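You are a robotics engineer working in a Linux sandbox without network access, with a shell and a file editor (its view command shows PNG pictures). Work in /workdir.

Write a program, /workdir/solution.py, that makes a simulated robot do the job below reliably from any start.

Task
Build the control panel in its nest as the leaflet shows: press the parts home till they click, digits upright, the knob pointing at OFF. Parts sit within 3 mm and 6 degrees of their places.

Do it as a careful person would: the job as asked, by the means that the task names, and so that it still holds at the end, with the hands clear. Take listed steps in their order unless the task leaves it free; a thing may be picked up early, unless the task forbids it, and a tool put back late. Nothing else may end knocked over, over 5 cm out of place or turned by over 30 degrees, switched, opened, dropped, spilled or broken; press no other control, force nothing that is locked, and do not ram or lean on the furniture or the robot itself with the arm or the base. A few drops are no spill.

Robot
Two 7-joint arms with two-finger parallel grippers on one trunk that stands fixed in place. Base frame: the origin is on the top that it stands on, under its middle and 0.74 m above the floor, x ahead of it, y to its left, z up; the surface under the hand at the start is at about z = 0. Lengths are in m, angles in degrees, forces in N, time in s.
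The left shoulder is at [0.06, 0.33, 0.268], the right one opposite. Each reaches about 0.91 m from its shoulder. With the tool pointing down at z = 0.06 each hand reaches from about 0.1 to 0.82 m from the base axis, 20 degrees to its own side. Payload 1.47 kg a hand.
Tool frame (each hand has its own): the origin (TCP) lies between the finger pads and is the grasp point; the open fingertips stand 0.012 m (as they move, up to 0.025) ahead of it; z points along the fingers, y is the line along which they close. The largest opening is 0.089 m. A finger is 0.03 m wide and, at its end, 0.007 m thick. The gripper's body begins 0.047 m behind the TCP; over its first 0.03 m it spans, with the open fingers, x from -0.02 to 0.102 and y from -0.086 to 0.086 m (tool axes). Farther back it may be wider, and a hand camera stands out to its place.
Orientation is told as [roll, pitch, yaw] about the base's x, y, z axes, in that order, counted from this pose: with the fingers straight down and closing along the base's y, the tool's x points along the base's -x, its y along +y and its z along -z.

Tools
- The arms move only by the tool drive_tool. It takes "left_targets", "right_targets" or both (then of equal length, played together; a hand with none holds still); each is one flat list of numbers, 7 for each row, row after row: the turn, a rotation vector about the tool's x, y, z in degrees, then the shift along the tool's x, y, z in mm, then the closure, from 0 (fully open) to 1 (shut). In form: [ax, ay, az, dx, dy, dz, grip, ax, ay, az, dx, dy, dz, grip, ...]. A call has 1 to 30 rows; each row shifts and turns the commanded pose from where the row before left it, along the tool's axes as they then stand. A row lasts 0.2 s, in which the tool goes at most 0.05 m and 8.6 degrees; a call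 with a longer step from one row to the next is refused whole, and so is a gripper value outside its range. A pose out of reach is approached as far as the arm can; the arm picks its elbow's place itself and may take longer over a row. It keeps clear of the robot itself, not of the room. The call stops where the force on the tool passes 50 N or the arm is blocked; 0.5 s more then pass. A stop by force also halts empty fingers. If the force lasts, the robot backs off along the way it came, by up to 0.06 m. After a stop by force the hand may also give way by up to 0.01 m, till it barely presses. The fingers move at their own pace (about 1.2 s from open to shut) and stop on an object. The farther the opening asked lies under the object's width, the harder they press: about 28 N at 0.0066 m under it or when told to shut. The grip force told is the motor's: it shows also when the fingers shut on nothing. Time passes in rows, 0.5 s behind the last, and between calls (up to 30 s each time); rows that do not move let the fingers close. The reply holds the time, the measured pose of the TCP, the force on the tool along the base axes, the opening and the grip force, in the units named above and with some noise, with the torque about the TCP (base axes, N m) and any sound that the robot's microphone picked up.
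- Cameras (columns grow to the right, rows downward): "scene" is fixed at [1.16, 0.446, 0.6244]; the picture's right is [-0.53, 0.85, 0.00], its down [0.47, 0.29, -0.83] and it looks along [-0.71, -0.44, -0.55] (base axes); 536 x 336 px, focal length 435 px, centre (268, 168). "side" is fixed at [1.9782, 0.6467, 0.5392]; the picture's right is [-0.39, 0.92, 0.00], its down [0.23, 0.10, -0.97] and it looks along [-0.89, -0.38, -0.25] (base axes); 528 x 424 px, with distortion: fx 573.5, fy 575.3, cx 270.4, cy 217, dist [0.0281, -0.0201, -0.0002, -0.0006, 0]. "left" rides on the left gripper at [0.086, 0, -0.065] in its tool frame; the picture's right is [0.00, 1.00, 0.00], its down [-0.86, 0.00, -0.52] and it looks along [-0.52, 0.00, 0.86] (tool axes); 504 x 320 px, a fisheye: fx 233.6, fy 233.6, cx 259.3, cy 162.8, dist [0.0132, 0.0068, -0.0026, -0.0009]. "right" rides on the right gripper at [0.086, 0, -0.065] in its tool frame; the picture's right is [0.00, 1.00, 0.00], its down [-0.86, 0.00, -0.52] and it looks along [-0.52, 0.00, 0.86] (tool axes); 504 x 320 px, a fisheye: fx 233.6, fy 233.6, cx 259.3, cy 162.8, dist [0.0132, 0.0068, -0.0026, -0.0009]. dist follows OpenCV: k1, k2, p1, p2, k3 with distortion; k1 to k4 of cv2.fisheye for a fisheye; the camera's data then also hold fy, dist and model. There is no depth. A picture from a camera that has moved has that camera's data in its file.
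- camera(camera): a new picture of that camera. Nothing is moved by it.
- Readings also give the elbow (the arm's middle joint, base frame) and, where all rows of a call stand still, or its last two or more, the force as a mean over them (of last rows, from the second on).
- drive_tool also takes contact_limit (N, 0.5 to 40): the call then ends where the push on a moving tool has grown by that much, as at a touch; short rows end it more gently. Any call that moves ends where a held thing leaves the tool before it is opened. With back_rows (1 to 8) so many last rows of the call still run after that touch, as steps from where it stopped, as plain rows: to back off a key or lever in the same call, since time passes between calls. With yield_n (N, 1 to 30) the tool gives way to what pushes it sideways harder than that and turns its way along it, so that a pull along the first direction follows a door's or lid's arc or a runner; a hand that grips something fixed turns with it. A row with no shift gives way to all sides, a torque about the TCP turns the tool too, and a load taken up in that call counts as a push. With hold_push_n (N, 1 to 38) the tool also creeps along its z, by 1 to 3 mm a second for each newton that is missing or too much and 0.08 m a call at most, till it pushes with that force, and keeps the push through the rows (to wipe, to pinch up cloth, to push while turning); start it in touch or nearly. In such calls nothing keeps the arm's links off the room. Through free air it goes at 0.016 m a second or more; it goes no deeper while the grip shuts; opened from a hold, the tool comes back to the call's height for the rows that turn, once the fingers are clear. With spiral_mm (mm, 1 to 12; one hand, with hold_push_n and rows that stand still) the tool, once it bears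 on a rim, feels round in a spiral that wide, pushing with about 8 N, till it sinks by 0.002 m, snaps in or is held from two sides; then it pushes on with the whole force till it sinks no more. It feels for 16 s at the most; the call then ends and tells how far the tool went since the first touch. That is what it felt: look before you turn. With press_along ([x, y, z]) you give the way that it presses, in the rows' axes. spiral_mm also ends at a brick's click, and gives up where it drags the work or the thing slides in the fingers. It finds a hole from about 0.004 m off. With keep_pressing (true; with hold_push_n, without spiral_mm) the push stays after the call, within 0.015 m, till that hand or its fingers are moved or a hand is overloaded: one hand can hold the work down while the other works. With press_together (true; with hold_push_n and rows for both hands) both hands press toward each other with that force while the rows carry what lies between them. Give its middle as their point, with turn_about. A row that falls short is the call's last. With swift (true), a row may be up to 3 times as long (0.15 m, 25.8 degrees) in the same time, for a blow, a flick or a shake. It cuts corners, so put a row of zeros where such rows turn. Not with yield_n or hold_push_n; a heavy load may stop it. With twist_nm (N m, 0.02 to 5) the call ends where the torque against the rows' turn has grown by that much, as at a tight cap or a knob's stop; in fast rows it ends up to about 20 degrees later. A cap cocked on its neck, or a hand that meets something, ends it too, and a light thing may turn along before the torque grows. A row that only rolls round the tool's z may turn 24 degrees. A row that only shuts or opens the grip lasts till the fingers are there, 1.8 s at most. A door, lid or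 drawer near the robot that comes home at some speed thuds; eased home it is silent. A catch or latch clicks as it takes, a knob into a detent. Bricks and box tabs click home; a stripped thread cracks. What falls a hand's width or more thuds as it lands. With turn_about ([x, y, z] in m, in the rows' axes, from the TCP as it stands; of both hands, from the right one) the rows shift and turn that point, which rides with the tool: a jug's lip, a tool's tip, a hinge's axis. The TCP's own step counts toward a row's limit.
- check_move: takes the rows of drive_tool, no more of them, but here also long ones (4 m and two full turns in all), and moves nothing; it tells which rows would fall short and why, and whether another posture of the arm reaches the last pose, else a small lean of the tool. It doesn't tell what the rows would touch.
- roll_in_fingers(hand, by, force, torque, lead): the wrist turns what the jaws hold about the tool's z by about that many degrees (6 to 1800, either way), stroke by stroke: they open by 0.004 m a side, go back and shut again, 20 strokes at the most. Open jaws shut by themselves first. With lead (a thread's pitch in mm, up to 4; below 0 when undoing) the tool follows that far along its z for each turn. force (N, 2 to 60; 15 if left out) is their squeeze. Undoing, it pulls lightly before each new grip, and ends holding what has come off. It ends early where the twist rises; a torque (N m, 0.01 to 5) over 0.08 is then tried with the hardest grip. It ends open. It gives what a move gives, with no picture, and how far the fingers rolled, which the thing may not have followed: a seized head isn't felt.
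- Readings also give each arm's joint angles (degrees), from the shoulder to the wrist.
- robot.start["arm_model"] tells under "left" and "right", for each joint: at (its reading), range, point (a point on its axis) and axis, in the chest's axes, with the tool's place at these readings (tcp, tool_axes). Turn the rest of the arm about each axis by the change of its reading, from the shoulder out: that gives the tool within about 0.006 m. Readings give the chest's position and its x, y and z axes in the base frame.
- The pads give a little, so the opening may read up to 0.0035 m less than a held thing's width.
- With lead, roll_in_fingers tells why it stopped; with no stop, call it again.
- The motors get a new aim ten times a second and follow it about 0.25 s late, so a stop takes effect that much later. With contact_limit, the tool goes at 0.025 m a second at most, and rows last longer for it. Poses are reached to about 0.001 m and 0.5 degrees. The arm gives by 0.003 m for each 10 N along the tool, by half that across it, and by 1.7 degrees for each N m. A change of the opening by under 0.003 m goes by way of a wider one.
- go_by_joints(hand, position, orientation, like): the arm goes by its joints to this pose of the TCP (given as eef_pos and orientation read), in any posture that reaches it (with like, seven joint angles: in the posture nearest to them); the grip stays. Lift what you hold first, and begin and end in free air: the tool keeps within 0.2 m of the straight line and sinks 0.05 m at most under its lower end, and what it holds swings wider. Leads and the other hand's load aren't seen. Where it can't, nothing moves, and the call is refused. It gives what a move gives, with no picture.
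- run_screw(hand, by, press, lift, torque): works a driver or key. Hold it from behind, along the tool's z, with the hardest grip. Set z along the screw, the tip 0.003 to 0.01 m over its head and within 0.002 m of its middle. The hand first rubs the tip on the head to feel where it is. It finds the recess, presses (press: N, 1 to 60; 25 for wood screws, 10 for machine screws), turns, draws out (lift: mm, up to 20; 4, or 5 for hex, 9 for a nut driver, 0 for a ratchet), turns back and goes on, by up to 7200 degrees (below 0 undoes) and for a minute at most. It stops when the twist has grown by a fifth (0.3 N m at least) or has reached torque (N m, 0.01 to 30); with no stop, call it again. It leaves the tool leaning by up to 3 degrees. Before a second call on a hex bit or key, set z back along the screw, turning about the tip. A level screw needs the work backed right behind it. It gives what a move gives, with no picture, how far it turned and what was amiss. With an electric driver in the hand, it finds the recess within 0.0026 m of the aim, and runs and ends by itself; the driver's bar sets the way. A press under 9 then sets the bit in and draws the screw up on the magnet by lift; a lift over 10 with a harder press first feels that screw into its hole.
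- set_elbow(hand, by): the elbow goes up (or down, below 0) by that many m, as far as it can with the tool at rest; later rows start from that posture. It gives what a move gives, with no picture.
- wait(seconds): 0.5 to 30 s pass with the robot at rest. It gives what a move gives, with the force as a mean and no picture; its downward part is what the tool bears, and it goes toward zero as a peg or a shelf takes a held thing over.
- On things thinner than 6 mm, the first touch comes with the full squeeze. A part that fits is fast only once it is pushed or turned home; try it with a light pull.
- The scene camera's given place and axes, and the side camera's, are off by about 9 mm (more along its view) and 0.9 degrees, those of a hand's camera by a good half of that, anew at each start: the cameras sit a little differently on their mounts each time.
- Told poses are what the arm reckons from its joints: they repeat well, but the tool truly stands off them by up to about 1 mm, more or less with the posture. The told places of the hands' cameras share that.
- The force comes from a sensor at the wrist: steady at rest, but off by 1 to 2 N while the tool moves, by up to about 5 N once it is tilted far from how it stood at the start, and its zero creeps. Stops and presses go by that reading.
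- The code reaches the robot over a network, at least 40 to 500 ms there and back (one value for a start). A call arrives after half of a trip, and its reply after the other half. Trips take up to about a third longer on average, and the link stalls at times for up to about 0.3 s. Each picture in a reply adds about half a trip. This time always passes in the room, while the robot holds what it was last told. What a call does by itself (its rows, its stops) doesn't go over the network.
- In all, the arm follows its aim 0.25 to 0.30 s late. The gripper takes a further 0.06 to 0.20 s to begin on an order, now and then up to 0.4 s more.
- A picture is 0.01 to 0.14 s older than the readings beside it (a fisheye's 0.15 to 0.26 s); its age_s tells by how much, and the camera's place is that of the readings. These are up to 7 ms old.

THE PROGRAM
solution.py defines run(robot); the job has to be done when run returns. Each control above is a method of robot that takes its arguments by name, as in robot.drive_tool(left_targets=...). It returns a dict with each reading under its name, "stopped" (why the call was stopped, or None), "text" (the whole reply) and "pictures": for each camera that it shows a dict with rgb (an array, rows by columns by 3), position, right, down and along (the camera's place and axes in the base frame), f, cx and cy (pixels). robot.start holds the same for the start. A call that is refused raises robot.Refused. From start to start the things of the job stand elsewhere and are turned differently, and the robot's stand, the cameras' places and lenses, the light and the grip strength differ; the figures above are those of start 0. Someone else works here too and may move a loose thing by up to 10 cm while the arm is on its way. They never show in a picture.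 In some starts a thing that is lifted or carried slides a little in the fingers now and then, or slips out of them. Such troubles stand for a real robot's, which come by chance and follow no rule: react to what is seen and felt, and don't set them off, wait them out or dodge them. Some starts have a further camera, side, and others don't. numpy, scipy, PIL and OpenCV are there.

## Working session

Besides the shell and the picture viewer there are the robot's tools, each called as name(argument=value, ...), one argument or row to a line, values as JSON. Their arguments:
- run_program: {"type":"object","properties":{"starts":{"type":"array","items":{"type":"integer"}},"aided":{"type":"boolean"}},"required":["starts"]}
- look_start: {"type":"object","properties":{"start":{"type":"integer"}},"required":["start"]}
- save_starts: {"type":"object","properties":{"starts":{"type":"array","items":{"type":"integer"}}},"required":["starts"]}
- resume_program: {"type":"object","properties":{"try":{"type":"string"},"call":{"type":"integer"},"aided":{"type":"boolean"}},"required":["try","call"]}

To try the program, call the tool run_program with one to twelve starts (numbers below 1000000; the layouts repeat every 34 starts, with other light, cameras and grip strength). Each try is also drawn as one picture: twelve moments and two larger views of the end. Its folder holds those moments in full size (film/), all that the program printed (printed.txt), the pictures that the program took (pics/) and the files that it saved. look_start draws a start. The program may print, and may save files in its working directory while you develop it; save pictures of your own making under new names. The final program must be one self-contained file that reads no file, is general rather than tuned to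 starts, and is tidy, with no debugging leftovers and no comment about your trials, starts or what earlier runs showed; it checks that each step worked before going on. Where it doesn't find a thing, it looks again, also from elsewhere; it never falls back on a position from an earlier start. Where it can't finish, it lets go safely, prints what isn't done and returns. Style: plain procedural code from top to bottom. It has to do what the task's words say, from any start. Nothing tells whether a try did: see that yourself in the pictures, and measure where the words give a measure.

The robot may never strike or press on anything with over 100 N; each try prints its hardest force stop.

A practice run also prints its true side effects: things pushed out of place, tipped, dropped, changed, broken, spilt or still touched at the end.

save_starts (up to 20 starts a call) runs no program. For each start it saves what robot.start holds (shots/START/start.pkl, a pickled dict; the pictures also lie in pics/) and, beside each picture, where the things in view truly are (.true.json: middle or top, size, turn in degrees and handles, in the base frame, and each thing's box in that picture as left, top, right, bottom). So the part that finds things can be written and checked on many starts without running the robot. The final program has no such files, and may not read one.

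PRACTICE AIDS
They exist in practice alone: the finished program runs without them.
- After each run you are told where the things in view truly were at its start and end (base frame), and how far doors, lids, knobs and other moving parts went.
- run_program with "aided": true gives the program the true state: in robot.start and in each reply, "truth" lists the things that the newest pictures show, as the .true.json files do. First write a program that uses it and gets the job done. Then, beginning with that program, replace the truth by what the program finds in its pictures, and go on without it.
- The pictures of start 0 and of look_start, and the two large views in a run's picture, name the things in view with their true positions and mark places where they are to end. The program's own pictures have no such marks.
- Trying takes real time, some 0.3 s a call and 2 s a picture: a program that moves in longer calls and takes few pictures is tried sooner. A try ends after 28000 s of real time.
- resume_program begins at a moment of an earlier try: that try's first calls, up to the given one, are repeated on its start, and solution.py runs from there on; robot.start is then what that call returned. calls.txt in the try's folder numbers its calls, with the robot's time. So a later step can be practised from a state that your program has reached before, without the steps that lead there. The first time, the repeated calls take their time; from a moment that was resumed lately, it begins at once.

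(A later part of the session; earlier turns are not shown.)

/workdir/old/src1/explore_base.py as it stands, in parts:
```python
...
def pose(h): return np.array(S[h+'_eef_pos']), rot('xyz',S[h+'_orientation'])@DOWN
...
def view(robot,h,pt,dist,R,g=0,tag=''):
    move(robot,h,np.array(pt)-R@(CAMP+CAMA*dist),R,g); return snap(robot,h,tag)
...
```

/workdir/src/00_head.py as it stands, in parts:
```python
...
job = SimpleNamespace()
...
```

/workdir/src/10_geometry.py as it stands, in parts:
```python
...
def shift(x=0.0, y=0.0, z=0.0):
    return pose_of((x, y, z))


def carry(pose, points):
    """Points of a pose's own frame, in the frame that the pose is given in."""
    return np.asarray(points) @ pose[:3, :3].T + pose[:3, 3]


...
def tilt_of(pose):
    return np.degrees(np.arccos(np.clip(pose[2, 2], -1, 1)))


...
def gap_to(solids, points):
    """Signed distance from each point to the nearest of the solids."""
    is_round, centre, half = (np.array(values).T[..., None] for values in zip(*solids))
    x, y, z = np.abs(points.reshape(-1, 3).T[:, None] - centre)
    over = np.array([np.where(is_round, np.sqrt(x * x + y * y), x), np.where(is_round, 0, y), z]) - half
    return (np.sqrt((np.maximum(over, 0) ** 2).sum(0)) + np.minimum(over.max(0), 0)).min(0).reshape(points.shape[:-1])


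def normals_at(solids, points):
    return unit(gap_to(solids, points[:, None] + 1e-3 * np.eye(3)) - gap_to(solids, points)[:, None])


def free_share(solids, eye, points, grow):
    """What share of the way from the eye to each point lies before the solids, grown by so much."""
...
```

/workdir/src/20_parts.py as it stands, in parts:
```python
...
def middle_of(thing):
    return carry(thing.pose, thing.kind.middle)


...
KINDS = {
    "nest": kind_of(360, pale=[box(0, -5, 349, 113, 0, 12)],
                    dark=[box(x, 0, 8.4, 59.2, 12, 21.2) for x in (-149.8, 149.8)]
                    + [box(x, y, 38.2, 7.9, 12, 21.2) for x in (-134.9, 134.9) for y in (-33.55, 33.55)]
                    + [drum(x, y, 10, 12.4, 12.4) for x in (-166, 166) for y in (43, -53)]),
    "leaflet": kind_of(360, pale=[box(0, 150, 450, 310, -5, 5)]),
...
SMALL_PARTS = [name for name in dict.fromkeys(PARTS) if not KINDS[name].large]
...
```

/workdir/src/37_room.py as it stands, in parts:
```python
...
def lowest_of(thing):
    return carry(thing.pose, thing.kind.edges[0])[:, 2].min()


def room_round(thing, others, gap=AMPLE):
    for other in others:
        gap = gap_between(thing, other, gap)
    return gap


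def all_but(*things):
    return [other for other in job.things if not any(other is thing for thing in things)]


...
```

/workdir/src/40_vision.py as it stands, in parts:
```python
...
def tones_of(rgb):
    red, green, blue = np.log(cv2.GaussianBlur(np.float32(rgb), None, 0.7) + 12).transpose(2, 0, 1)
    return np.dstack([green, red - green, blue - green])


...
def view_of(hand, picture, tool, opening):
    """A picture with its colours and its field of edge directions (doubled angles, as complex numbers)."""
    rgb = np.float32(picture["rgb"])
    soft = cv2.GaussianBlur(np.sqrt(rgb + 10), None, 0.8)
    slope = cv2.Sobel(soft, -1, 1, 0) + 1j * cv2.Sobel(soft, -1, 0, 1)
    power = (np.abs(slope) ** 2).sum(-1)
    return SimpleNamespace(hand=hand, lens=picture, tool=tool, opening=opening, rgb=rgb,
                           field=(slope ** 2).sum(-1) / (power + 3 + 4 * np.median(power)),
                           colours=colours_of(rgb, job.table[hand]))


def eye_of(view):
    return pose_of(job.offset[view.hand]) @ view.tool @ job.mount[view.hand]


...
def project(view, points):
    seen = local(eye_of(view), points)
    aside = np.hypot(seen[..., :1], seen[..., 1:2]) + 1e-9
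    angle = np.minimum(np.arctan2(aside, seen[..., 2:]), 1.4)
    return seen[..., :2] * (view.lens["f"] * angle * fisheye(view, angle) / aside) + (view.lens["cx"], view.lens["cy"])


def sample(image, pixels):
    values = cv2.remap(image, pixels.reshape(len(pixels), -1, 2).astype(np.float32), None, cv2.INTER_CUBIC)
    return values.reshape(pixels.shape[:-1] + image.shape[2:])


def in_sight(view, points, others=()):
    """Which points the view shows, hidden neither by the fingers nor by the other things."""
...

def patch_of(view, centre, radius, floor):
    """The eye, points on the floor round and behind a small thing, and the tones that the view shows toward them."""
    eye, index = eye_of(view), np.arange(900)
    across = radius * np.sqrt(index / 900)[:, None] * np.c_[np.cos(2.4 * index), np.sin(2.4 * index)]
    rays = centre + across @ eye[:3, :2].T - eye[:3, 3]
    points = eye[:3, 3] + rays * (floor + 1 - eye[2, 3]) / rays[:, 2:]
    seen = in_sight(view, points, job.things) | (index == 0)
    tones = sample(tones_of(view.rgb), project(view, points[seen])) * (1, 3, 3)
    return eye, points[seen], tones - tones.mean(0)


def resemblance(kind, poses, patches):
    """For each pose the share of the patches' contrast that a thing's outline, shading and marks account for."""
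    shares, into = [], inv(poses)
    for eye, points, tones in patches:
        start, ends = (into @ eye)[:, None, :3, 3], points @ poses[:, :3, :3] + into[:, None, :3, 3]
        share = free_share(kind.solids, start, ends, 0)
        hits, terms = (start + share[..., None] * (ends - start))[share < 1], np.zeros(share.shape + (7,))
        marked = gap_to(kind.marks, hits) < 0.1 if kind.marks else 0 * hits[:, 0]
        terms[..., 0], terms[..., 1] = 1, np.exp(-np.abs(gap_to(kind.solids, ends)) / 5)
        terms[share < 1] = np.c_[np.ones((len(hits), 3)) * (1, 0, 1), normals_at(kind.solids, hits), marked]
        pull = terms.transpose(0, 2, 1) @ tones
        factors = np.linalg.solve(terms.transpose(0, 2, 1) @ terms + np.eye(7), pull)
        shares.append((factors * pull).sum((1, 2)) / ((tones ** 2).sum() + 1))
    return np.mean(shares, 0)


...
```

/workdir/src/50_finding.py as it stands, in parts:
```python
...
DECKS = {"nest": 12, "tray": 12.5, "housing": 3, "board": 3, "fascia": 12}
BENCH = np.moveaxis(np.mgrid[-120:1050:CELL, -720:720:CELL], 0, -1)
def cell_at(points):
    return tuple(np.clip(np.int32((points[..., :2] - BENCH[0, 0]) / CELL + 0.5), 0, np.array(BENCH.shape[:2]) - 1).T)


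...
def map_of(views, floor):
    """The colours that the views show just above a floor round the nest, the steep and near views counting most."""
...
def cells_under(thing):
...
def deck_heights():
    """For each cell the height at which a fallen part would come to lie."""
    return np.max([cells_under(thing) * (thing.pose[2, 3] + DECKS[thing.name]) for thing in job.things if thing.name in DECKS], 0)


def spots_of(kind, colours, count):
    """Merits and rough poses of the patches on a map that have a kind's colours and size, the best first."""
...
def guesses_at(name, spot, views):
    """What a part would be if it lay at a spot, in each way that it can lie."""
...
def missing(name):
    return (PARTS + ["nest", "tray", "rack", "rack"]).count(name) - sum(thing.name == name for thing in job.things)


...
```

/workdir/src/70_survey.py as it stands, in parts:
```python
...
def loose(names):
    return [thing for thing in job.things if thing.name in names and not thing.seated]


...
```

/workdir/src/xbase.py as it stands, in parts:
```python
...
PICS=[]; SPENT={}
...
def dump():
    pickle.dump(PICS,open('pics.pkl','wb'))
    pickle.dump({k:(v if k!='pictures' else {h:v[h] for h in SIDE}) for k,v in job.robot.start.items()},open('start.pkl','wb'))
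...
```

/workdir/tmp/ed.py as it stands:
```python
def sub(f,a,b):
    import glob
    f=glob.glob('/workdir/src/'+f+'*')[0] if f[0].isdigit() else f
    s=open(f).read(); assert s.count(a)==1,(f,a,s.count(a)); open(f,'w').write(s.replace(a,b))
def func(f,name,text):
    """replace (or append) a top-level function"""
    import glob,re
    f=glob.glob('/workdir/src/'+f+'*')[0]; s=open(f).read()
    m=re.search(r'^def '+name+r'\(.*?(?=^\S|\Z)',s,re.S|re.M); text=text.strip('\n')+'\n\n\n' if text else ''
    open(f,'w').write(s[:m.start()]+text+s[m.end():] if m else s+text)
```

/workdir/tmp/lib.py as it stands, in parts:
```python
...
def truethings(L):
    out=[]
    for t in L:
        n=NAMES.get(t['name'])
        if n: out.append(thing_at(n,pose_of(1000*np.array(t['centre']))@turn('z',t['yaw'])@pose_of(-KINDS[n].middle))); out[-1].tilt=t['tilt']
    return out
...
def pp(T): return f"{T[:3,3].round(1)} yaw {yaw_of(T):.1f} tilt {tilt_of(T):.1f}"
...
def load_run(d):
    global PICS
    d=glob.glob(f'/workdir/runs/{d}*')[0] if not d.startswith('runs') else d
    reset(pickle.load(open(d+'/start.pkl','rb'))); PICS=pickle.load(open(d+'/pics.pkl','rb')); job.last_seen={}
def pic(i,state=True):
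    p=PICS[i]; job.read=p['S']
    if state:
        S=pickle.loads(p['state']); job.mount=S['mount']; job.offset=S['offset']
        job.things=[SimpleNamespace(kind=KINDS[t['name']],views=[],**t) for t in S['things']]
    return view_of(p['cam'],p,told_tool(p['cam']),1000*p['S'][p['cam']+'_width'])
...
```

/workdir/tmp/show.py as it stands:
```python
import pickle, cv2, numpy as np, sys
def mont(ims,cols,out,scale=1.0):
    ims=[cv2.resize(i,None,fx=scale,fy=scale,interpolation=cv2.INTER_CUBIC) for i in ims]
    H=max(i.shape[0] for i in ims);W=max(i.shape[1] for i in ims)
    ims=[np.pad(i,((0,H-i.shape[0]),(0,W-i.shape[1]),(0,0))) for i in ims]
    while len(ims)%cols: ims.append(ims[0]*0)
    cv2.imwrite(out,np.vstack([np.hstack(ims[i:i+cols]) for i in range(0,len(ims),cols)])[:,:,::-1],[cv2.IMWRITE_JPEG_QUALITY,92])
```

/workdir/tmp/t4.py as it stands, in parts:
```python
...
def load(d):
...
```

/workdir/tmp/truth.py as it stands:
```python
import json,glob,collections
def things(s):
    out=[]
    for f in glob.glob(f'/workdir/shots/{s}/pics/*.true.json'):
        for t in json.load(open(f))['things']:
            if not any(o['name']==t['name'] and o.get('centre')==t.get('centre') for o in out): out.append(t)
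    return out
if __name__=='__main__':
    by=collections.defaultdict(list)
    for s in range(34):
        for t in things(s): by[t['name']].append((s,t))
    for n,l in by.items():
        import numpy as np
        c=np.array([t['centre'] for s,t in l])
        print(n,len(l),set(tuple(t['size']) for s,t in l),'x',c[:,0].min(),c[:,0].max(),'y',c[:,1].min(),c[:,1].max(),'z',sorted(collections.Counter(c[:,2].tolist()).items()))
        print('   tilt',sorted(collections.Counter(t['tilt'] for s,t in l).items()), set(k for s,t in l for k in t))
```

```bash
cd /workdir; cat tmp/t7.py; ls runs | tail -20; grep -n "HITCH\|STOCK\|gone\|found" runs/024_start21/log.txt runs/024_start26/log.txt runs/024_start33/log.txt | cut -c1-420
```

```text
# t7.py run i name x y : hypotheses at a close look
exec(open('tmp/lib.py').read()); R=[]
for spec in sys.argv[1:]:
  run,i,n,x,y=spec.split(','); i=int(i); xy=np.array([float(x),float(y)]); load_run(run)
  job.views=[pic(i-2),pic(i-1)]
  job.things=all_but(min(loose([n]),key=lambda t:norm(middle_of(t)[:2]-xy)))
  G=guesses_at(n,shift(*xy),job.views); print([(round(g.score,2).item(),round(g.crispness,2).item()) for g in G])
  for v in job.views:
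    x,y=project(v,np.array([[*xy,7.]]))[0].round().astype(int); h=22
    r=[draw(g,v,4,(x-h,y-h,x+h,y+h)) for g in [[]]+[[g] for g in G[:3]]]
    c=v.colours[y-h:y+h,x-h:x+h][...,[0,1,2]]; r.append(cv2.resize(np.uint8(255*c),None,fx=4,fy=4,interpolation=0))
    t=tones_of(v.rgb)[y-h:y+h,x-h:x+h]; f=t[...,2]-t[...,1]; f=(f-f.min())/np.ptp(f); r.append(cv2.resize(np.uint8(255*np.dstack([f]*3)),None,fx=4,fy=4,interpolation=0))
    R.append(np.hstack(r))
cv2.imwrite('tmp/a.jpg',np.vstack(R)[...,::-1],[1,92])
019_start28
020_start28
021_start28
022_start28
022_start33
023_start1
023_start13
023_start18
023_start28
023_start33
023_start7
024_start0
024_start1
024_start10
024_start11
024_start18
024_start21
024_start26
024_start33
024_start9
runs/024_start21/log.txt:1:58/17 STOCK tray[130 65]0:1.49 board[673 -102]11:0.78 fasci[234 -165]4:0.94 housi[420 127]0:0.73 rack[258 -120]0:1.41 rack[600 -130]0:1.33 red b[194 0]0:2.30 green[-14 89]0:2.20 ring[574 235]0:2.05 relay[550 300]0:1.82 relay[616 84]180:1.74 grey [459 68]0:2.15 displ[446 -169]0:2.04 buzze[774 136]180:1.97 grey [370 206]0:1.96 grey [245 78]0:1.87 grey [207 210]0:1.75 grey [133 151]0:1.72 wind
runs/024_start21/log.txt:11:97/25 HITCH the board is no longer where it was
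runs/024_start21/log.txt:12:103/27 HITCH the board is not where it was
runs/024_start21/log.txt:20:144/36 STOCK tray[130 65]0:1.49 fasci[234 -165]4:0.94 red b[194 0]0:2.30 green[-14 89]0:2.20 ring[574 235]0:2.05 relay[550 300]0:1.82 relay[616 84]180:1.74 grey [459 68]0:2.15 displ[446 -169]0:2.04 buzze[774 136]180:1.97 grey [370 206]0:1.96 grey [245 78]0:1.87 grey [207 210]0:1.75 grey [133 151]0:1.72 windo[92 -15]0:1.67 knob[59 -86]180:1.49 rack[258 -120]0:1.41 rack[601 -129]0:1.33 missi
runs/024_start21/log.txt:65:349/74 STOCK tray[130 65]0:1.49 red b[194 0]0:2.30 green[-14 89]0:2.20 grey [459 68]0:2.15 grey [370 206]0:1.96 grey [245 78]0:1.87 grey [207 210]0:1.75 grey [133 151]0:1.72 windo[92 -15]0:1.67 knob[59 -86]180:1.49 rack[258 -120]0:1.40 rack[600 -129]0:1.31 missing []
runs/024_start21/log.txt:66:356/76 HITCH the grey button is not where it was
runs/024_start21/log.txt:67:362/78 HITCH the grey button is not where it was
runs/024_start21/log.txt:68:368/80 HITCH the grey button is not where it was
runs/024_start21/log.txt:69:374/82 HITCH the grey button is not where it was
runs/024_start21/log.txt:77:408/89 HITCH the grey button is not where it was
runs/024_start26/log.txt:1:56/16 STOCK tray[203 -273]0:1.49 board[379 338]3:0.78 fasci[388 -88]10:0.93 housi[144 71]0:0.68 rack[345 261]0:1.31 rack[370 -99]0:1.30 ring[149 387]0:2.19 red b[205 -166]0:2.11 green[84 -261]90:2.09 relay[232 362]0:1.94 relay[235 278]180:1.77 knob[418 64]0:2.09 grey [129 -141]0:1.96 grey [124 -186]0:1.91 buzze[166 250]180:1.87 grey [47 63]0:1.84 grey [216 -390]0:1.83 windo[71 -159]0:1.77 g
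runs/024_start26/log.txt:2:63/18  gone red button [205.1 -165.5 -0. ] yaw -27.6 tilt 0.0 0
runs/024_start26/log.txt:17:142/30 STOCK tray[203 -273]0:1.49 fasci[388 -88]10:0.93 ring[149 387]0:2.19 green[84 -261]90:2.09 relay[232 362]0:1.94 relay[235 278]180:1.77 knob[418 64]0:2.09 grey [129 -141]0:1.96 grey [124 -186]0:1.91 buzze[166 250]180:1.87 grey [47 63]0:1.84 grey [216 -390]0:1.83 windo[71 -159]0:1.77 grey [456 -215]0:1.75 displ[96 162]0:1.44 red b[197 -161]0:2.03 rack[345 261]0:1.33 rack[370 -99]0:1.3
runs/024_start26/log.txt:18:151/32  gone display [96. 161.8 0. ] yaw -80.3 tilt 0.0 0
runs/024_start26/log.txt:19:151/32 HITCH the buzzer is not where it was
runs/024_start26/log.txt:20:162/34 HITCH the buzzer is not where it was
runs/024_start26/log.txt:21:169/36 HITCH the buzzer is not where it was
runs/024_start26/log.txt:22:176/38  found [('[242. -123.5 7. ] yaw 179.1 tilt 90.0', np.float64(1.39))] False
runs/024_start26/log.txt:23:184/40  gone red button [196.9 -161.3 -0. ] yaw 130.2 tilt 0.0 0
runs/024_start26/log.txt:30:213/44 HITCH the buzzer is not where it was
runs/024_start26/log.txt:32:220/46 HITCH stuck ['knob']
runs/024_start26/log.txt:39:250/52 HITCH the buzzer is not where it was
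runs/024_start26/log.txt:80:425/82 HITCH the fingers did not close on the display
runs/024_start33/log.txt:1:58/17 STOCK tray[129 65]0:1.49 board[544 -128]0:0.79 fasci[209 -190]13:0.91 housi[419 127]0:0.73 rack[257 -120]0:1.39 green[161 234]0:2.35 red b[26 123]0:2.26 ring[838 13]0:2.10 relay[631 100]0:1.94 relay[655 19]0:1.71 windo[351 246]0:2.35 buzze[569 -59]0:1.97 displ[532 -225]0:1.95 grey [263 271]0:1.91 grey [239 136]0:1.89 grey [318 72]0:1.88 grey [229 -15]0:1.78 knob[167 -27]0:1.71 grey [3
runs/024_start33/log.txt:13:107/25 HITCH the board slipped out of the fingers
runs/024_start33/log.txt:14:114/27  found [('[550.3 -136.8 12. ] yaw -172.1 tilt 0.9', np.float64(1.41))] False
runs/024_start33/log.txt:22:155/36 STOCK tray[129 65]0:1.49 fasci[209 -190]13:0.91 green[161 234]0:2.35 red b[26 123]0:2.26 ring[838 13]0:2.10 relay[631 100]0:1.94 relay[655 19]0:1.71 windo[351 246]0:2.35 buzze[569 -59]0:1.97 displ[532 -225]0:1.95 grey [263 271]0:1.91 grey [239 136]0:1.89 grey [318 72]0:1.88 grey [229 -15]0:1.78 knob[167 -27]0:1.71 grey [351 -72]0:1.68 rack[257 -120]0:1.39 rack[542 -129]0:1.30 missin
runs/024_start33/log.txt:26:173/39 HITCH the fingers did not close on the buzzer
runs/024_start33/log.txt:70:381/77 STOCK tray[129 65]0:1.49 green[161 234]0:2.35 red b[26 123]0:2.26 windo[351 246]0:2.35 grey [263 271]0:1.91 grey [239 136]0:1.89 grey [318 72]0:1.88 grey [229 -15]0:1.78 knob[167 -27]0:1.71 grey [351 -72]0:1.68 rack[257 -120]0:1.40 rack[541 -129]0:1.31 missing []
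runs/024_start33/log.txt:74:400/80 HITCH the grey button slipped out of the fingers
runs/024_start33/log.txt:115:572/110  found [('[957.6 132.7 -0. ] yaw -142.1 tilt 0.0', np.float64(1.25))] False
runs/024_start33/log.txt:116:578/112 HITCH the grey button is not where it was
runs/024_start33/log.txt:117:591/116  found [('[571.7 52.9 19. ] yaw 74.3 tilt 90.0', np.float64(1.53))] True
runs/024_start33/log.txt:118:597/118 HITCH the grey button is not where it was
runs/024_start33/log.txt:119:603/120 HITCH the grey button is not where it was
runs/024_start33/log.txt:120:609/122 HITCH the grey button is not where it was
```

```bash
cd /workdir; time python tmp/t6.py '02[34]*' 7 2>&1 | cut -c1-1500
```

```text
13,56 disp 0: 69/62 58/34 58/37 38/17 e0.6 | 13,84 grey 0: 70/60 63/29 64/54 e0.6
18,43 rela 90: 89/47 88/67 87/65 86/62 e0.7 | 18,56 disp 0: 64/67 51/32 51/41 31/22 e0.3
28,42 rela 0: 82/61 73/45 72/56 70/49 e1.1 | 28,56 disp 0: 60/65 49/16 49/35 35/13 e0.1 | 28,105 red  0: 89/83 75/52 76/63 e0.8
33,38 buzz 90: 71/53 85/65 70/56 e0.6 | 33,44 buzz 90: 70/51 78/69 70/55 e0.0 | 33,50 buzz 90: 72/55 84/63 72/54 e0.6 | 33,54 buzz 180: 66/67 56/52 66/77 e0.7 | 33,57 buzz 180: 82/67 70/45 82/76 e0.6
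7,49 ring 0: 86/82 59/34 65/65 e0.0 | 7,84 gree 0: 88/80 76/50 78/63 e0.5 | 7,94 red  90: 68/59 86/54 74/57 e1.0 | 7,97 red  90: 64/48 83/60 70/54 e1.0 | 7,100 red  90: 63/56 78/57 66/52 e0.8 | 7,103 red  90: 65/56 84/61 71/53 e1.1 | 7,106 red  90: 63/54 68/43 67/58 e3.2 WRONG | 7,109 red  90: 63/58 79/58 67/56 e0.8
0,42 rela 0: 85/79 71/40 70/64 68/51 e0.6 | 0,91 grey 180: 58/7 63/16 59/21 e6.1 WRONG | 0,93 grey 180: 58/29 62/13 59/2 e3.2 WRONG | 0,97 grey 90: 64/31 80/36 67/36 e1.1 | 0,101 grey 90: 67/45 80/36 68/39 e0.8 | 0,103 grey 90: 68/45 79/35 62/39 e0.4 | 0,106 grey 90: 68/42 80/34 64/38 e0.8 | 0,109 grey 90: 67/47 80/32 64/37 e1.1 | 0,112 grey 90: 69/37 80/35 66/32 e1.3 | 0,115 grey 90: 64/52 83/35 66/43 e0.6
1,49 rela 0: 86/67 74/45 72/60 71/52 e1.1 | 1,63 disp 0: 67/63 56/30 56/42 29/3 e1.1 | 1,126 knob 0: 70/59 40/36 42/58 e1.0
10,91 grey 0: 84/68 71/33 77/54 e0.1 | 10,101 grey 180: 53/44 56/25 56/54 e0.6 | 10,105 grey 90: 67/34 75/32 64/28 e0.9 | 10,108 grey 90: 64/37 82/36 69/41 e0.6 | 10,112 grey 90: 67/32 81/40 72/39 e0.5
11,35 buzz 0: 84/76 63/52 75/75 e0.8 | 11,49 rela 0: 83/61 73/41 71/57 70/37 e1.3 | 11,53 rela 90: 89/51 89/69 88/68 87/66 e0.9 | 11,133 knob 0: 67/62 39/36 36/61 e2.0
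18,42 rela 0: 86/74 75/47 74/61 72/44 e0.5 | 18,47 rela 90: 90/53 90/79 89/73 89/74 e0.8 | 18,56 disp 0: 65/60 55/36 55/46 38/11 e1.1 | 18,112 gree 0: 87/81 74/48 75/60 e0.7 | 18,126 wind 0: 68/69 56/40 66/74 36/15 e2.1 WRONG
21,42 buzz 0: 86/77 69/53 78/77 e1.1 | 21,84 grey 0: 76/62 65/36 61/48 e1.1
26,63 rela 0: 86/69 76/48 74/60 73/45 e0.6
33,56 disp 0: 66/60 52/31 52/44 30/17 e0.3 | 33,92 grey 90: 47/46 61/47 47/43 e0.5 | 33,101 grey 90: 70/33 76/39 66/30 e0.8 | 33,105 grey 0: 69/53 60/28 61/42 e1.2
9,98 grey 0: 74/64 65/29 64/45 e0.4 | 9,112 gree 0: 89/84 77/53 68/58 e0.3 | 9,117 red  180: 73/63 75/58 85/75 e0.4 | 9,121 red  90: 71/58 89/58 77/60 e0.3 | 9,124 red  90: 69/51 91/56 79/59 e1.3 | 9,133 wind 0: 63/67 44/21 56/73 38/27 e1.1
real	0m28.874s
user	0m53.720s
sys	0m0.692s
```

```bash
cd /workdir; cat > tmp/t9.py <<'E'
# why detect fails at a close look: t9.py run i name
exec(open('tmp/lib.py').read())
for spec in sys.argv[1:]:
  run,i,n=spec.split(','); i=int(i); load_run(run)
  job.views=[pic(i-2),pic(i-1)]
  off=lambda t:sum(norm(project(v,middle_of(t)[None])-(259,130)) for v in job.views)
  p=min(loose([n]),key=off); job.things=all_but(p)
  print(spec,pp(p.pose),[ (v.hand,eye_of(v)[:3,3].round()) for v in job.views],[pp(t.pose) for t in truethings(PICS[i-1]['truth'] or []) if t.name==n and off(t)<150])
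  print(' seen',[in_sight(v,carry(p.pose,p.kind.skin),job.things).mean() for v in job.views])
  C=map_of(job.views,np.zeros(BENCH.shape[:2])); print(' colours',C[cell_at(middle_of(p))], 'under',[t.name for t in job.things if cells_under(t)[cell_at(middle_of(p))]])
  for t in job.things: C[cells_under(t)]=0
  print(' spots',[(round(m,2).item(),s[:2,3]) for m,s in spots_of(p.kind,C,6)])
  print(' guess',[(round(g.score,2).item(),round(g.crispness,2).item(),round(room_round(g,job.things),1)) for g in guesses_at(n,shift(*middle_of(p)[:2]),job.views)])
E
python tmp/t9.py "024_start21,76,grey button" "024_start21,78,grey button" "024_start21,80,grey button" "024_start21,82,grey button" "024_start21,89,grey button" "024_start26,32,buzzer" "024_start26,44,buzzer" "024_start26,52,buzzer"
```

```text
024_start21,76,grey button [370.1 206.   -0. ] yaw -117.6 tilt 0.0 [('left', array([365., 211., 183.])), ('left', array([298., 181., 167.]))] ['[369. 206.   0.] yaw -145.0 tilt 0.0']
 seen [np.float64(1.0), np.float64(1.0)]
 colours [0.   0.83 0.11 0.01 0.01 0.03 0.  ] under []
 spots [(0.6600000262260437, array([372., 207.])), (0.46000000834465027, array([645., -57.])), (0.4000000059604645, array([645., -30.]))]
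 guess [(0.65, 0.33, 20.0), (0.43, 0.31, 20.0), (0.51, 0.26, 20.0)]
024_start21,78,grey button [206.9 210.1   0. ] yaw -87.9 tilt 0.0 [('left', array([204., 217., 184.])), ('left', array([157., 159., 169.]))] ['[205. 211.   0.] yaw 12.0 tilt 0.0']
 seen [np.float64(1.0), np.float64(1.0)]
 colours [0.   0.8  0.11 0.01 0.02 0.05 0.  ] under []
 spots [(0.7599999904632568, array([375., 207.])), (0.5799999833106995, array([207., 213.]))]
 guess [(0.61, 0.49, 20.0), (0.4, 0.27, 20.0), (0.47, 0.3, 20.0)]
024_start21,80,grey button [133.2 151.1  -0. ] yaw -95.8 tilt 0.0 [('left', array([133., 158., 184.])), ('left', array([ 66., 130., 169.]))] ['[131. 152.   0.] yaw -138.0 tilt 0.0']
 seen [np.float64(1.0), np.float64(1.0)]
 colours [0.   0.92 0.02 0.   0.02 0.03 0.  ] under []
 spots [(0.7599999904632568, array([207., 213.])), (0.7400000095367432, array([132., 153.]))]
 guess [(0.63, 0.38, 20.0), (0.4, 0.26, 20.0), (0.55, 0.28, 20.0)]
024_start21,82,grey button [204.9 210.6  -0. ] yaw -146.3 tilt 0.0 [('left', array([202., 217., 184.])), ('left', array([155., 159., 169.]))] ['[205. 211.   0.] yaw 12.0 tilt 0.0']
 seen [np.float64(1.0), np.float64(1.0)]
 colours [0.   0.79 0.13 0.01 0.02 0.05 0.  ] under []
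 spots [(0.7599999904632568, array([132., 153.])), (0.5799999833106995, array([207., 213.]))]
 guess [(0.58, 0.51, 20.0), (0.39, 0.24, 20.0), (0.49, 0.32, 20.0)]
024_start21,89,grey button [132.3 152.2  -0. ] yaw -17.7 tilt 0.0 [('left', array([205., 118., 165.])), ('left', array([166., 224., 165.]))] ['[131. 152.   0.] yaw -138.0 tilt 0.0']
 seen [np.float64(1.0), np.float64(1.0)]
 colours [0.   0.88 0.04 0.   0.03 0.05 0.  ] under []
 spots [(0.7699999809265137, array([132., 150.])), (0.75, array([207., 210.]))]
 guess [(0.59, 0.34, 20.0), (0.42, 0.23, 20.0), (0.49, 0.21, 20.0)]
024_start26,32,buzzer [166.2 250.2  17. ] yaw 44.2 tilt 180.0 [('right', array([178., 325., 162.])), ('left', array([179., 176., 168.]))] ['[166.  250.    0.5] yaw 37.0 tilt 0.0']
 seen [np.float64(1.0), np.float64(1.0)]
 colours [0.01 0.   0.6  0.27 0.   0.   0.11] under []
 spots [(0.7099999785423279, array([165., 249.])), (0.550000011920929, array([ 12., 135.])), (0.5400000214576721, array([-120.,  -93.])), (0.4399999976158142, array([  0., 159.])), (0.3499999940395355, array([342., 177.])), (0.3100000023841858, array([-108.,  -81.]))]
 guess [(0.75, 0.48, np.float64(16.1)), (0.57, 0.33, np.float64(12.3)), (0.76, 0.47, np.float64(16.1))]
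024_start26,44,buzzer [ 242.  -123.5    7. ] yaw 179.1 tilt 90.0 [('left', array([ 243., -113.,  183.])), ('right', array([289., -55., 161.]))] []
 seen [np.float64(1.0), np.float64(0.9469026548672567)]
 colours [0.91 0.04 0.02 0.02 0.   0.   0.01] under []
 spots [(0.4699999988079071, array([72., -6.])), (0.3700000047683716, array([ 72., -21.])), (0.36000001430511475, array([ 348., -177.])), (0.36000001430511475, array([396.,   9.])), (0.3199999928474426, array([ 108., -261.])), (0.3100000023841858, array([369.,   9.]))]
 guess [(0.05, 0.13, np.float64(-1.9)), (0.16, 0.16, np.float64(-0.4)), (0.05, 0.14, np.float64(-2.0))]
024_start26,52,buzzer [399.1   2.7  17. ] yaw -152.2 tilt 180.0 [('left', array([399.,   5., 185.])), ('left', array([454., -48., 169.]))] []
 seen [np.float64(0.7168141592920354), np.float64(0.6460176991150443)]
 colours [0. 0. 0. 0. 0. 0. 0.] under ['rack']
 spots [(0.6299999952316284, array([165., 249.])), (0.3799999952316284, array([255., 321.])), (0.3499999940395355, array([ 387., -174.])), (0.3400000035762787, array([ 354., -174.])), (0.33000001311302185, array([ 84., -18.])), (0.3199999928474426, array([381.,   9.]))]
 guess [(0.54, 0.22, np.float64(-2.0)), (0.64, 0.44, np.float64(-2.4)), (0.6, 0.28, np.float64(-2.0))]
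```

```bash
cd /workdir; cat tmp/t8.py; python tmp/t8.py
```

```text
# display tops in the true frame
exec(open('tmp/lib.py').read()); import re
R=[]
for d in sorted(glob.glob('runs/02[3-9]*')):
  load_run(d)
  for l in open(d+'/log.txt'):
    m=re.match(r'\d+/(\d+) DISPLAY',l)
    if not m: continue
    i=int(m[1]); V=[pic(i-2),pic(i-1)]
    if i>=len(PICS): continue
    pic(i); p=known('display'); t=[t for t in truethings(PICS[i-1]['truth']) if t.name=='display']
    if not p or not t: continue
    wrong=abs(wrapped(yaw_of(t[0].pose)-yaw_of(p.pose)))>90; F=p.pose@turn('z',180*wrong)
    x,y=np.meshgrid(np.arange(-25,25,1/3),np.arange(12,-12,-1/3))
    im=np.hstack([np.uint8(np.clip(sample(v.rgb,project(v,carry(F,np.dstack([x,y,0*x+20])))),0,255)) for v in V]); cv2.putText(im,d[14:]+'W'*int(wrong),(3,12),0,.4,(255,0,0),1); R.append(im)
R=R[:28]
while len(R)%4: R.append(0*R[0])
cv2.imwrite('tmp/a.jpg',np.vstack([np.hstack(R[k:k+4]) for k in range(0,len(R),4)])[...,::-1],[1,92])
```

View /workdir/tmp/a.jpg

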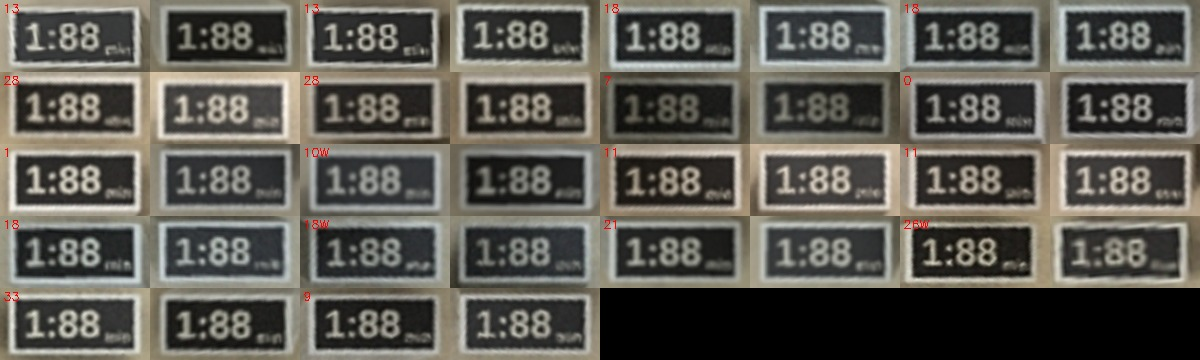

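```bash
cd /workdir; cat > tmp/e1.py <<'E'
from ed import *
func('40','patch_of','''
def patch_of(view, centre, radius, floor):
    """The eye, points on the floor round and behind a small thing, the tones seen toward them, and what stands there."""
    eye, index = eye_of(view), np.arange(900)
    across = radius * np.sqrt(index / 900)[:, None] * np.c_[np.cos(2.4 * index), np.sin(2.4 * index)]
    disc = centre + across @ eye[:3, :2].T
    rays = disc[in_sight(view, disc, job.things) | (index == 0)] - eye[:3, 3]
    points = eye[:3, 3] + rays * (floor + 1 - eye[2, 3]) / rays[:, 2:]
    backdrops = [hit for thing in job.things if (hit := ~in_sight(view, points, [thing])).any()]
    tones = sample(view.tones, project(view, points)) * (1, 3, 3)
    return eye, points, tones - tones.mean(0), np.float32(backdrops + [np.ones(len(points))]).T


def unexplained(terms, tones):
    """What is left of the tones' contrast after the best sum of the terms is taken away."""
    across = np.swapaxes(terms, -1, -2)
    pull = across @ tones
    return (tones ** 2).sum() - (pull * np.linalg.solve(across @ terms + np.eye(terms.shape[-1]), pull)).sum((-1, -2))
''')
func('40','resemblance','''
def resemblance(kind, poses, patches):
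    """For each pose the share of the patches' contrast that a thing's outline, shading and marks account for."""
    total, into = np.zeros(len(poses)), inv(poses)
    for eye, points, tones, backdrops in patches:
        start, ends = (into @ eye)[:, None, :3, 3], points @ poses[:, :3, :3] + into[:, None, :3, 3]
        share = free_share(kind.solids, start, ends, 0)
        hits, terms = (start + share[..., None] * (ends - start))[share < 1], np.zeros(share.shape + (6,))
        marked = gap_to(kind.marks, hits) < 0.1 if kind.marks else 0 * hits[:, 0]
        terms[..., 0] = np.exp(-np.abs(gap_to(kind.solids, ends)) / 5)
        terms[share < 1] = np.c_[np.ones((len(hits), 2)) * (0, 1), normals_at(kind.solids, hits), marked]
        plain, left = unexplained(backdrops, tones), unexplained(np.dstack([terms, backdrops * (share[..., None] == 1)]), tones)
        total += (plain - left) / (plain + 1)
    return total / max(len(patches), 1)
''')
sub('40','''opening=opening, rgb=rgb,''','''opening=opening, rgb=rgb, tones=tones_of(rgb),''')
E
PYTHONPATH=tmp python tmp/e1.py
cat > tmp/t10.py <<'E'
# features of true and phantom small guesses in surveys and close looks -> tmp/feat.pkl
exec(open('tmp/lib.py').read()); import re
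def feats(T,names,on_decks=False):
    floor = deck_heights() if on_decks else np.zeros(BENCH.shape[:2])
    C=map_of(job.views,floor); out=[]
    for t in job.things:
        if not (on_decks and t.name in DECKS): C[cells_under(t)]=0
    for n in names:
        for m,s in spots_of(KINDS[n],C,max(missing(n),1)+3):
            G=guesses_at(n,shift(z=floor[cell_at(s[:3,3])])@s,job.views)
            for g in G:
                P=[patch_of(v,middle_of(g),norm(g.kind.size)/2+5,lowest_of(g)) for v in g.views]
                g.r=resemblance(g.kind,g.pose[None],P)[0]
            g=max(G,key=lambda g:g.score+g.crispness+g.r)
            if room_round(g,job.things)<-2.5: continue
            t=min(T,key=lambda t:norm((middle_of(t)-middle_of(g))[:2])); d=norm((middle_of(t)-middle_of(g))[:2])
            lab='true' if t.name==n and d<7 else 'other' if d<t.kind.size.max()/2+10 and not t.kind.large else 'phantom'
            out.append((n,lab,m,g.score,g.crispness,g.r,middle_of(g).round(),len(g.views),t.name,round(tilt_of(g.pose)),t.tilt))
    return out
def one(d):
    load_run(d); L=open(d+'/log.txt').read().split('\n'); i=int(re.match(r'\d+/(\d+)',L[0])[1]); s=int(d.split('start')[1])%34
    import json
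    T=truethings([t for p in PICS[:i] for t in p['truth'] or []])
    V=[pic(k,False) for k in range(i)]; pic(i); job.views=V
    K=loose(['knob']); 
    for k in K: k.tilt=0
    job.things=all_but(*loose(SMALL_PARTS))
    out=[(d[5:],'survey')+f for f in feats(T+K,SMALL_PARTS)]
    C=[int(m[1]) for l in L if (m:=re.match(r'\d+/(\d+) ([A-Z ]+) \[',l))]
    for i in C[2::5]:
        job.views=[pic(i-2),pic(i-1)]
        T=truethings([t for p in PICS[i-2:i] for t in p['truth'] or []])+K
        if T:
            for deck in (False,True): out+=[(d[5:]+f',{i}','deck' if deck else 'close')+f for f in feats(T,['grey button','buzzer','display','knob','window'],deck)]
    return out
from multiprocessing import Pool
R=sum(Pool(2).map(one,sorted(glob.glob('runs/'+sys.argv[1])),1),[])
pickle.dump(R,open('tmp/feat.pkl','wb'))
E
time python tmp/t10.py '024*'
```

```text
real	3m19.818s
user	6m17.284s
sys	0m0.815s
```

```bash
cd /workdir; cat > tmp/t11.py <<'E'
import pickle,numpy as np
np.set_printoptions(suppress=True,linewidth=200,precision=2)
R=pickle.load(open('tmp/feat.pkl','rb'))
for n in dict.fromkeys(r[2] for r in R):
    for lab in ('true','other','phantom'):
        X=np.array([r[4:8] for r in R if r[2]==n and r[3]==lab])
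        if len(X):
            s=X@(1,1,1,1); print(f"{n:13}{lab:8}{len(X):4}",'med',np.median(X,0),'ext',np.percentile(X,5 if lab=='true' else 95,0),'sum',np.percentile(s,[0,5,25] if lab=='true' else [100,95,75]),'r',np.percentile(X[:,3],[0,5,25] if lab=='true' else [100,95,75]))
print(*[(r[0][9:],r[1],r[2],np.array(r[4:8]),r[8],r[9]) for r in R if r[3]=='true' and r[1]=='survey' and sum(r[4:8])<2.2],sep='\n')
print()
print(*[(r[0][9:],r[1],r[2],np.array(r[4:8]),r[8],r[9]) for r in sorted(R,key=lambda r:-sum(r[4:8])) if r[3]=='phantom'][:16],sep='\n')
E
python tmp/t11.py | sed 's/array//g'
```

```text
buzzer       true       9 med [0.62 0.71 0.66 0.83] ext [0.53 0.66 0.56 0.64] sum [2.46 2.57 2.74] r [0.53 0.64 0.83]
buzzer       other     33 med [0.45 0.45 0.4  0.42] ext [0.71 0.6  0.56 0.7 ] sum [2.28 2.22 2.03] r [0.74 0.7  0.57]
buzzer       phantom  187 med [0.41 0.46 0.29 0.33] ext [0.6  0.77 0.8  0.6 ] sum [2.76 2.53 1.86] r [0.86 0.6  0.46]
relay        true      20 med [0.51 0.58 0.7  0.78] ext [0.41 0.5  0.58 0.74] sum [2.09 2.37 2.48] r [0.73 0.74 0.76]
relay        other      6 med [0.29 0.32 0.36 0.5 ] ext [0.51 0.39 0.38 0.56] sum [1.82 1.79 1.65] r [0.56 0.56 0.54]
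display      true       8 med [0.64 0.6  0.53 0.64] ext [0.62 0.54 0.48 0.64] sum [2.29 2.32 2.42] r [0.64 0.64 0.64]
display      other     27 med [0.43 0.37 0.35 0.36] ext [0.52 0.6  0.42 0.6 ] sum [2.28 2.1  1.72] r [0.92 0.6  0.45]
display      phantom  164 med [0.44 0.43 0.28 0.35] ext [0.63 0.6  0.49 0.63] sum [2.28 2.01 1.71] r [0.83 0.63 0.48]
ring         true      16 med [0.56 0.81 0.54 0.86] ext [0.22 0.72 0.4  0.72] sum [2.12 2.12 2.42] r [0.72 0.72 0.85]
ring         other      4 med [0.27 0.45 0.25 0.62] ext [0.28 0.51 0.35 0.72] sum [1.76 1.73 1.62] r [0.72 0.72 0.69]
grey button  true      45 med [0.7  0.61 0.49 0.74] ext [0.61 0.54 0.37 0.56] sum [1.92 2.07 2.44] r [0.3  0.56 0.67]
grey button  other     43 med [0.44 0.53 0.38 0.43] ext [0.68 0.65 0.54 0.69] sum [2.51 2.31 2.14] r [0.72 0.69 0.65]
grey button  phantom  125 med [0.4  0.46 0.28 0.24] ext [0.67 0.61 0.56 0.45] sum [2.13 1.85 1.59] r [0.57 0.45 0.31]
green button true       9 med [0.87 0.77 0.62 0.81] ext [0.78 0.68 0.57 0.76] sum [2.74 2.84 2.99] r [0.74 0.76 0.8 ]
green button other      2 med [0.24 0.36 0.26 0.36] ext [0.25 0.39 0.27 0.4 ] sum [1.33 1.32 1.27] r [0.41 0.4  0.38]
green button phantom    7 med [0.25 0.2  0.22 0.36] ext [0.28 0.24 0.41 0.48] sum [1.27 1.24 1.16] r [0.5  0.48 0.41]
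red button   true       9 med [0.9  0.81 0.59 0.82] ext [0.87 0.71 0.54 0.75] sum [2.83 2.91 3.04] r [0.74 0.75 0.82]
red button   other      6 med [0.24 0.3  0.29 0.25] ext [0.33 0.37 0.31 0.33] sum [1.32 1.29 1.19] r [0.34 0.33 0.28]
window       true      10 med [0.53 0.78 0.59 0.65] ext [0.31 0.63 0.39 0.48] sum [1.76 1.98 2.32] r [0.43 0.48 0.62]
window       other     17 med [0.34 0.43 0.38 0.45] ext [0.41 0.62 0.5  0.58] sum [2.09 1.89 1.69] r [0.74 0.58 0.5 ]
window       phantom  144 med [0.31 0.53 0.24 0.37] ext [0.54 0.67 0.41 0.66] sum [2.22 1.97 1.69] r [0.79 0.66 0.49]
knob         true      11 med [0.59 0.54 0.52 0.56] ext [0.23 0.42 0.33 0.41] sum [1.37 1.59 1.94] r [0.4  0.41 0.47]
knob         other     27 med [0.24 0.27 0.26 0.5 ] ext [0.33 0.46 0.41 0.62] sum [1.98 1.4  1.33] r [0.71 0.62 0.57]
knob         phantom   63 med [0.34 0.51 0.24 0.21] ext [0.54 0.59 0.43 0.39] sum [1.77 1.67 1.46] r [0.48 0.39 0.34]
('0', 'survey', 'relay', ([0.2 , 0.57, 0.57, 0.75]), ([714., 118.,   9.]), 4)
('0', 'survey', 'ring', ([0.27, 0.73, 0.44, 0.72]), ([699., -73.,  13.]), 4)
('0', 'survey', 'grey button', ([0.42, 0.43, 0.56, 0.63]), ([261.,  -9.,   9.]), 4)
('1', 'survey', 'knob', ([0.22, 0.54, 0.48, 0.56]), ([  87., -110.,   10.]), 4)
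('10', 'survey', 'ring', ([0.23, 0.74, 0.33, 0.82]), ([698., -14.,  13.]), 4)
('10', 'survey', 'grey button', ([0.49, 0.39, 0.49, 0.56]), ([256., -36.,   9.]), 4)
('11', 'survey', 'knob', ([0.6 , 0.4 , 0.52, 0.43]), ([  59., -201.,   10.]), 4)
('18', 'survey', 'ring', ([0.25, 0.72, 0.43, 0.72]), ([778., -32.,  13.]), 4)
('18', 'survey', 'knob', ([0.51, 0.51, 0.43, 0.47]), ([251., 103.,  10.]), 4)
('21', 'survey', 'knob', ([0.63, 0.43, 0.42, 0.47]), ([ 59., -86.,  10.]), 4)
('26', 'survey', 'knob', ([0.24, 0.49, 0.24, 0.4 ]), ([415.,  67.,  10.]), 4)
('33', 'survey', 'grey button', ([0.7 , 0.57, 0.36, 0.3 ]), ([350., -72.,   9.]), 4)
('33', 'survey', 'window', ([0.29, 0.58, 0.36, 0.53]), ([358., 248.,  13.]), 4)
('9', 'survey', 'knob', ([0.56, 0.53, 0.55, 0.54]), ([ 176., -150.,   10.]), 4)

('33,82', 'deck', 'buzzer', ([0.52, 0.77, 0.86, 0.6 ]), ([ -84., -121.,    7.]), 1)
('33,82', 'close', 'buzzer', ([0.52, 0.79, 0.83, 0.6 ]), ([ -84., -121.,    7.]), 1)
('33,29', 'deck', 'buzzer', ([0.67, 0.73, 0.7 , 0.59]), ([ 442., -120.,    7.]), 2)
('33,29', 'close', 'buzzer', ([0.67, 0.73, 0.69, 0.6 ]), ([ 442., -120.,    7.]), 2)
('18,131', 'close', 'buzzer', ([0.53, 0.75, 0.82, 0.56]), ([ -69., -114.,    7.]), 1)
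('1,87', 'close', 'buzzer', ([0.48, 0.77, 0.9 , 0.49]), ([-70., 104.,   7.]), 1)
('1,87', 'deck', 'buzzer', ([0.48, 0.77, 0.9 , 0.49]), ([-70., 104.,   7.]), 1)
('33,82', 'close', 'buzzer', ([0.49, 0.79, 0.8 , 0.56]), ([ -82., -119.,    7.]), 1)
('33,82', 'deck', 'buzzer', ([0.49, 0.8 , 0.78, 0.53]), ([ -81., -118.,    7.]), 1)
('1,87', 'close', 'buzzer', ([0.36, 0.77, 0.9 , 0.52]), ([-70., 104.,   7.]), 1)
('18,131', 'close', 'buzzer', ([0.4 , 0.6 , 0.69, 0.8 ]), ([ -82., -123.,    7.]), 1)
('33,29', 'close', 'buzzer', ([0.5 , 0.68, 0.71, 0.56]), ([640., -96.,   7.]), 2)
('18,131', 'deck', 'buzzer', ([0.53, 0.49, 0.5 , 0.86]), ([ -66., -113.,    9.]), 1)
('1,111', 'deck', 'buzzer', ([0.38, 0.47, 0.65, 0.85]), ([ 199., -153.,    7.]), 1)
('1,31', 'close', 'buzzer', ([0.45, 0.78, 0.58, 0.53]), ([ 736., -153.,    7.]), 2)
('9,107', 'close', 'buzzer', ([0.35, 0.47, 0.81, 0.68]), ([ 249., -201.,    7.]), 1)
```

```bash
cd /workdir; cat > tmp/st.py <<'E'
# statistics of log values by part
import re,glob,sys,numpy as np,collections
D=collections.defaultdict(lambda:collections.defaultdict(list))
for d in sorted(glob.glob('runs/'+sys.argv[1])):
  for l in open(d+'/log.txt'):
    if m:=re.match(r'\d+/\d+ ([A-Z ]+) \[.*tilt \S+ (\S+)',l): n=m[1]; sc=float(m[2]); D['score'][n].append(sc)
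    elif m:=re.match(r'\d+/\d+ +(hover|in hand|seated) \[(.*?)\] \[(.*?)\]',l): D[m[1]][n].append(float(m[3])/(sc if m[1]=='hover' else 1))
for k in D:
  print(k)
  for n,v in D[k].items(): v=np.sort(v); print(f"  {n:13}{len(v):3}",v[:4].round(2),np.median(v).round(2))
E
python tmp/st.py '02[34]*'; sed -n 2,24p runs/024_start1/log.txt | cut -c1-170
```

```text
67/19 HOUSING [471.9 78. -0. ] yaw -1.2 tilt 0.5 0.7 0.51 0 149 | true [0.1 1.1 0. ] tilt 0/1 yaw 0
71/20  hover [-3.1 -1. -0.6 -1.4 -0.2 -0.4] [0.44] | true [54.2 10.8 0.6] tilt 0/1 yaw 1
76/20  grip [0.5 0.4 13.9 -0. 0.2 0.3] 16.1
78/20 HITCH the fingers did not close on the housing
84/22 HITCH the housing is not where it was
90/24 HITCH the housing is not where it was
96/26 HOUSING [521.5 84. -0. ] yaw -0.8 tilt 0.5 0.7 0.52 0 183 | true [0.5 1.2 0. ] tilt 0/1 yaw -0
100/27  hover [0.2 0.4 0.1 -0.9 0. -0. ] [0.71] | true [0.3 0.6 -0.1] tilt 0/0 yaw -0
105/27  grip [-0.1 -0.2 0.3 0. 0.3 0. ] 0.1
109/28  in hand [-0.9 0.2 -0.2 0. -0.2 -0. ] [0.67] | true [1.1 0.7 -0.6] tilt 0/1 yaw 0
114/28  base [0. 0. 0.] touch [0.1 0.1 0.2] [0.2, -0.3, 0.4] 
115/28  press False [0.4 -0. 0.1] [-4.4, -3.9, 10.8] 
119/29  seated [0.6 0.1 -0.1] [0.68] | true [-0.2 0.1 -0. ] tilt 0/0 yaw 0
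127/31 BOARD [761.4 -187.8 10.4] yaw -171.5 tilt 5.6 0.83 0.53 0 233 | true [-0. 2. 0.2] tilt 4/6 yaw 0
127/31 MOVE board right [772.3 -196.6 43.2] yaw 7.5 tilt 168.4 -> [295.8 272. 34. ] yaw 180.0 tilt 165.0
131/32  hover [-0.4 0.2 -0.1 -2.6 -0.3 0.1] [0.68] | true [0.5 0.9 0.3] tilt 4/4 yaw 1
134/32  grip [0.1 0. 0.2 -0.1 -0.2 -0.3] 0.1
140/33  in hand [0.1 -0.3 0.1 0. -0.5 0.5] [0.48] | true [-1.5 0.7 -7.1] tilt 3/1 yaw 0
143/33  laid [0.9 -0.1 5.9 0.2 0.1 0.1] [-0.3, -0.4, 0.7]
153/35 BOARD [302. 264. -0.2] yaw 0.4 tilt 2.8 0.81 0.57 0 281 | true [0.1 -0. 0.8] tilt 0/3 yaw -0
157/36  hover [-0. 0.4 0.4 2.8 0.1 -0. ] [0.8] | true [0.1 0.6 0.4] tilt 0/0 yaw -0
162/36  grip [0.5 -0. 0.7 -0.4 -0.1 -0. ] 0.0
166/37  in hand [0.3 -0.3 -0.4 0. 0. 0. ] [0.75] | true [-0.5 0.9 -0.5] tilt 0/0 yaw 0Traceback (most recent call last):
  File "/workdir/tmp/st.py", line 6, in <module>
    if m:=re.match(r'\d+/\d+ ([A-Z ]+) \[.*tilt \S+ (\S+)',l): n=m[1]; sc=float(m[2]); D['score'][n].append(sc)
                                                                          ~~~~~^^^^^^
ValueError: could not convert string to float: 'yaw'
```

```bash
cd /workdir; sed -i 's/\\\[\.\*tilt/\\[.*?tilt/' tmp/st.py; python tmp/st.py '02[34]*' | grep -A100 hover
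```

```text
hover
  HOUSING       16 [0.63 0.96 0.96 0.99] 1.0
  BOARD         27 [0.37 0.76 0.8  0.82] 0.96
  BUZZER        28 [0.75 0.81 0.84 0.86] 0.92
  RELAY         40 [0.78 0.88 0.9  0.91] 1.01
  DISPLAY       18 [0.75 0.82 0.87 0.89] 0.98
  RING          18 [0.84 0.85 0.86 0.87] 0.9
  FASCIA        13 [0.92 0.95 0.97 0.97] 0.97
  GREY BUTTON   62 [0.71 0.73 0.77 0.78] 0.94
  GREEN BUTTON   9 [0.87 0.89 0.94 0.95] 0.98
  RED BUTTON    16 [0.63 0.66 0.67 0.91] 0.94
  WINDOW         8 [0.91 0.99 1.   1.  ] 1.01
  KNOB           8 [0.78 0.79 0.88 0.91] 0.92
in hand
  HOUSING       16 [0.51 0.54 0.57 0.62] 0.64
  BOARD         18 [0.48 0.54 0.7  0.7 ] 0.78
  BUZZER        25 [0.31 0.32 0.41 0.59] 0.66
  RELAY         39 [0.24 0.33 0.48 0.52] 0.68
  DISPLAY       17 [0.67 0.7  0.72 0.72] 0.76
  RING          18 [0.53 0.56 0.57 0.62] 0.68
  FASCIA        13 [0.72 0.75 0.75 0.76] 0.77
  GREY BUTTON   55 [0.06 0.13 0.14 0.16] 0.25
  GREEN BUTTON   9 [0.34 0.5  0.59 0.6 ] 0.62
  RED BUTTON     8 [0.56 0.58 0.59 0.61] 0.61
  WINDOW         8 [0.69 0.7  0.8  0.81] 0.82
  KNOB           8 [0.26 0.26 0.32 0.33] 0.34
seated
  HOUSING       15 [0.68 0.68 0.68 0.68] 0.69
  BOARD         14 [0.59 0.61 0.62 0.63] 0.68
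  BUZZER        13 [0.45 0.46 0.47 0.5 ] 0.54
  RELAY         26 [0.64 0.66 0.67 0.69] 0.77
  DISPLAY       12 [0.52 0.53 0.57 0.58] 0.66
  RING          12 [0.77 0.77 0.82 0.82] 0.82
  FASCIA        11 [0.85 0.86 0.86 0.86] 0.87
  GREY BUTTON   48 [0.48 0.52 0.53 0.53] 0.62
  GREEN BUTTON   7 [0.75 0.77 0.78 0.79] 0.79
  RED BUTTON     6 [0.78 0.78 0.79 0.79] 0.79
  WINDOW         6 [0.65 0.69 0.7  0.71] 0.7
  KNOB           6 [0.5  0.52 0.53 0.53] 0.53
```

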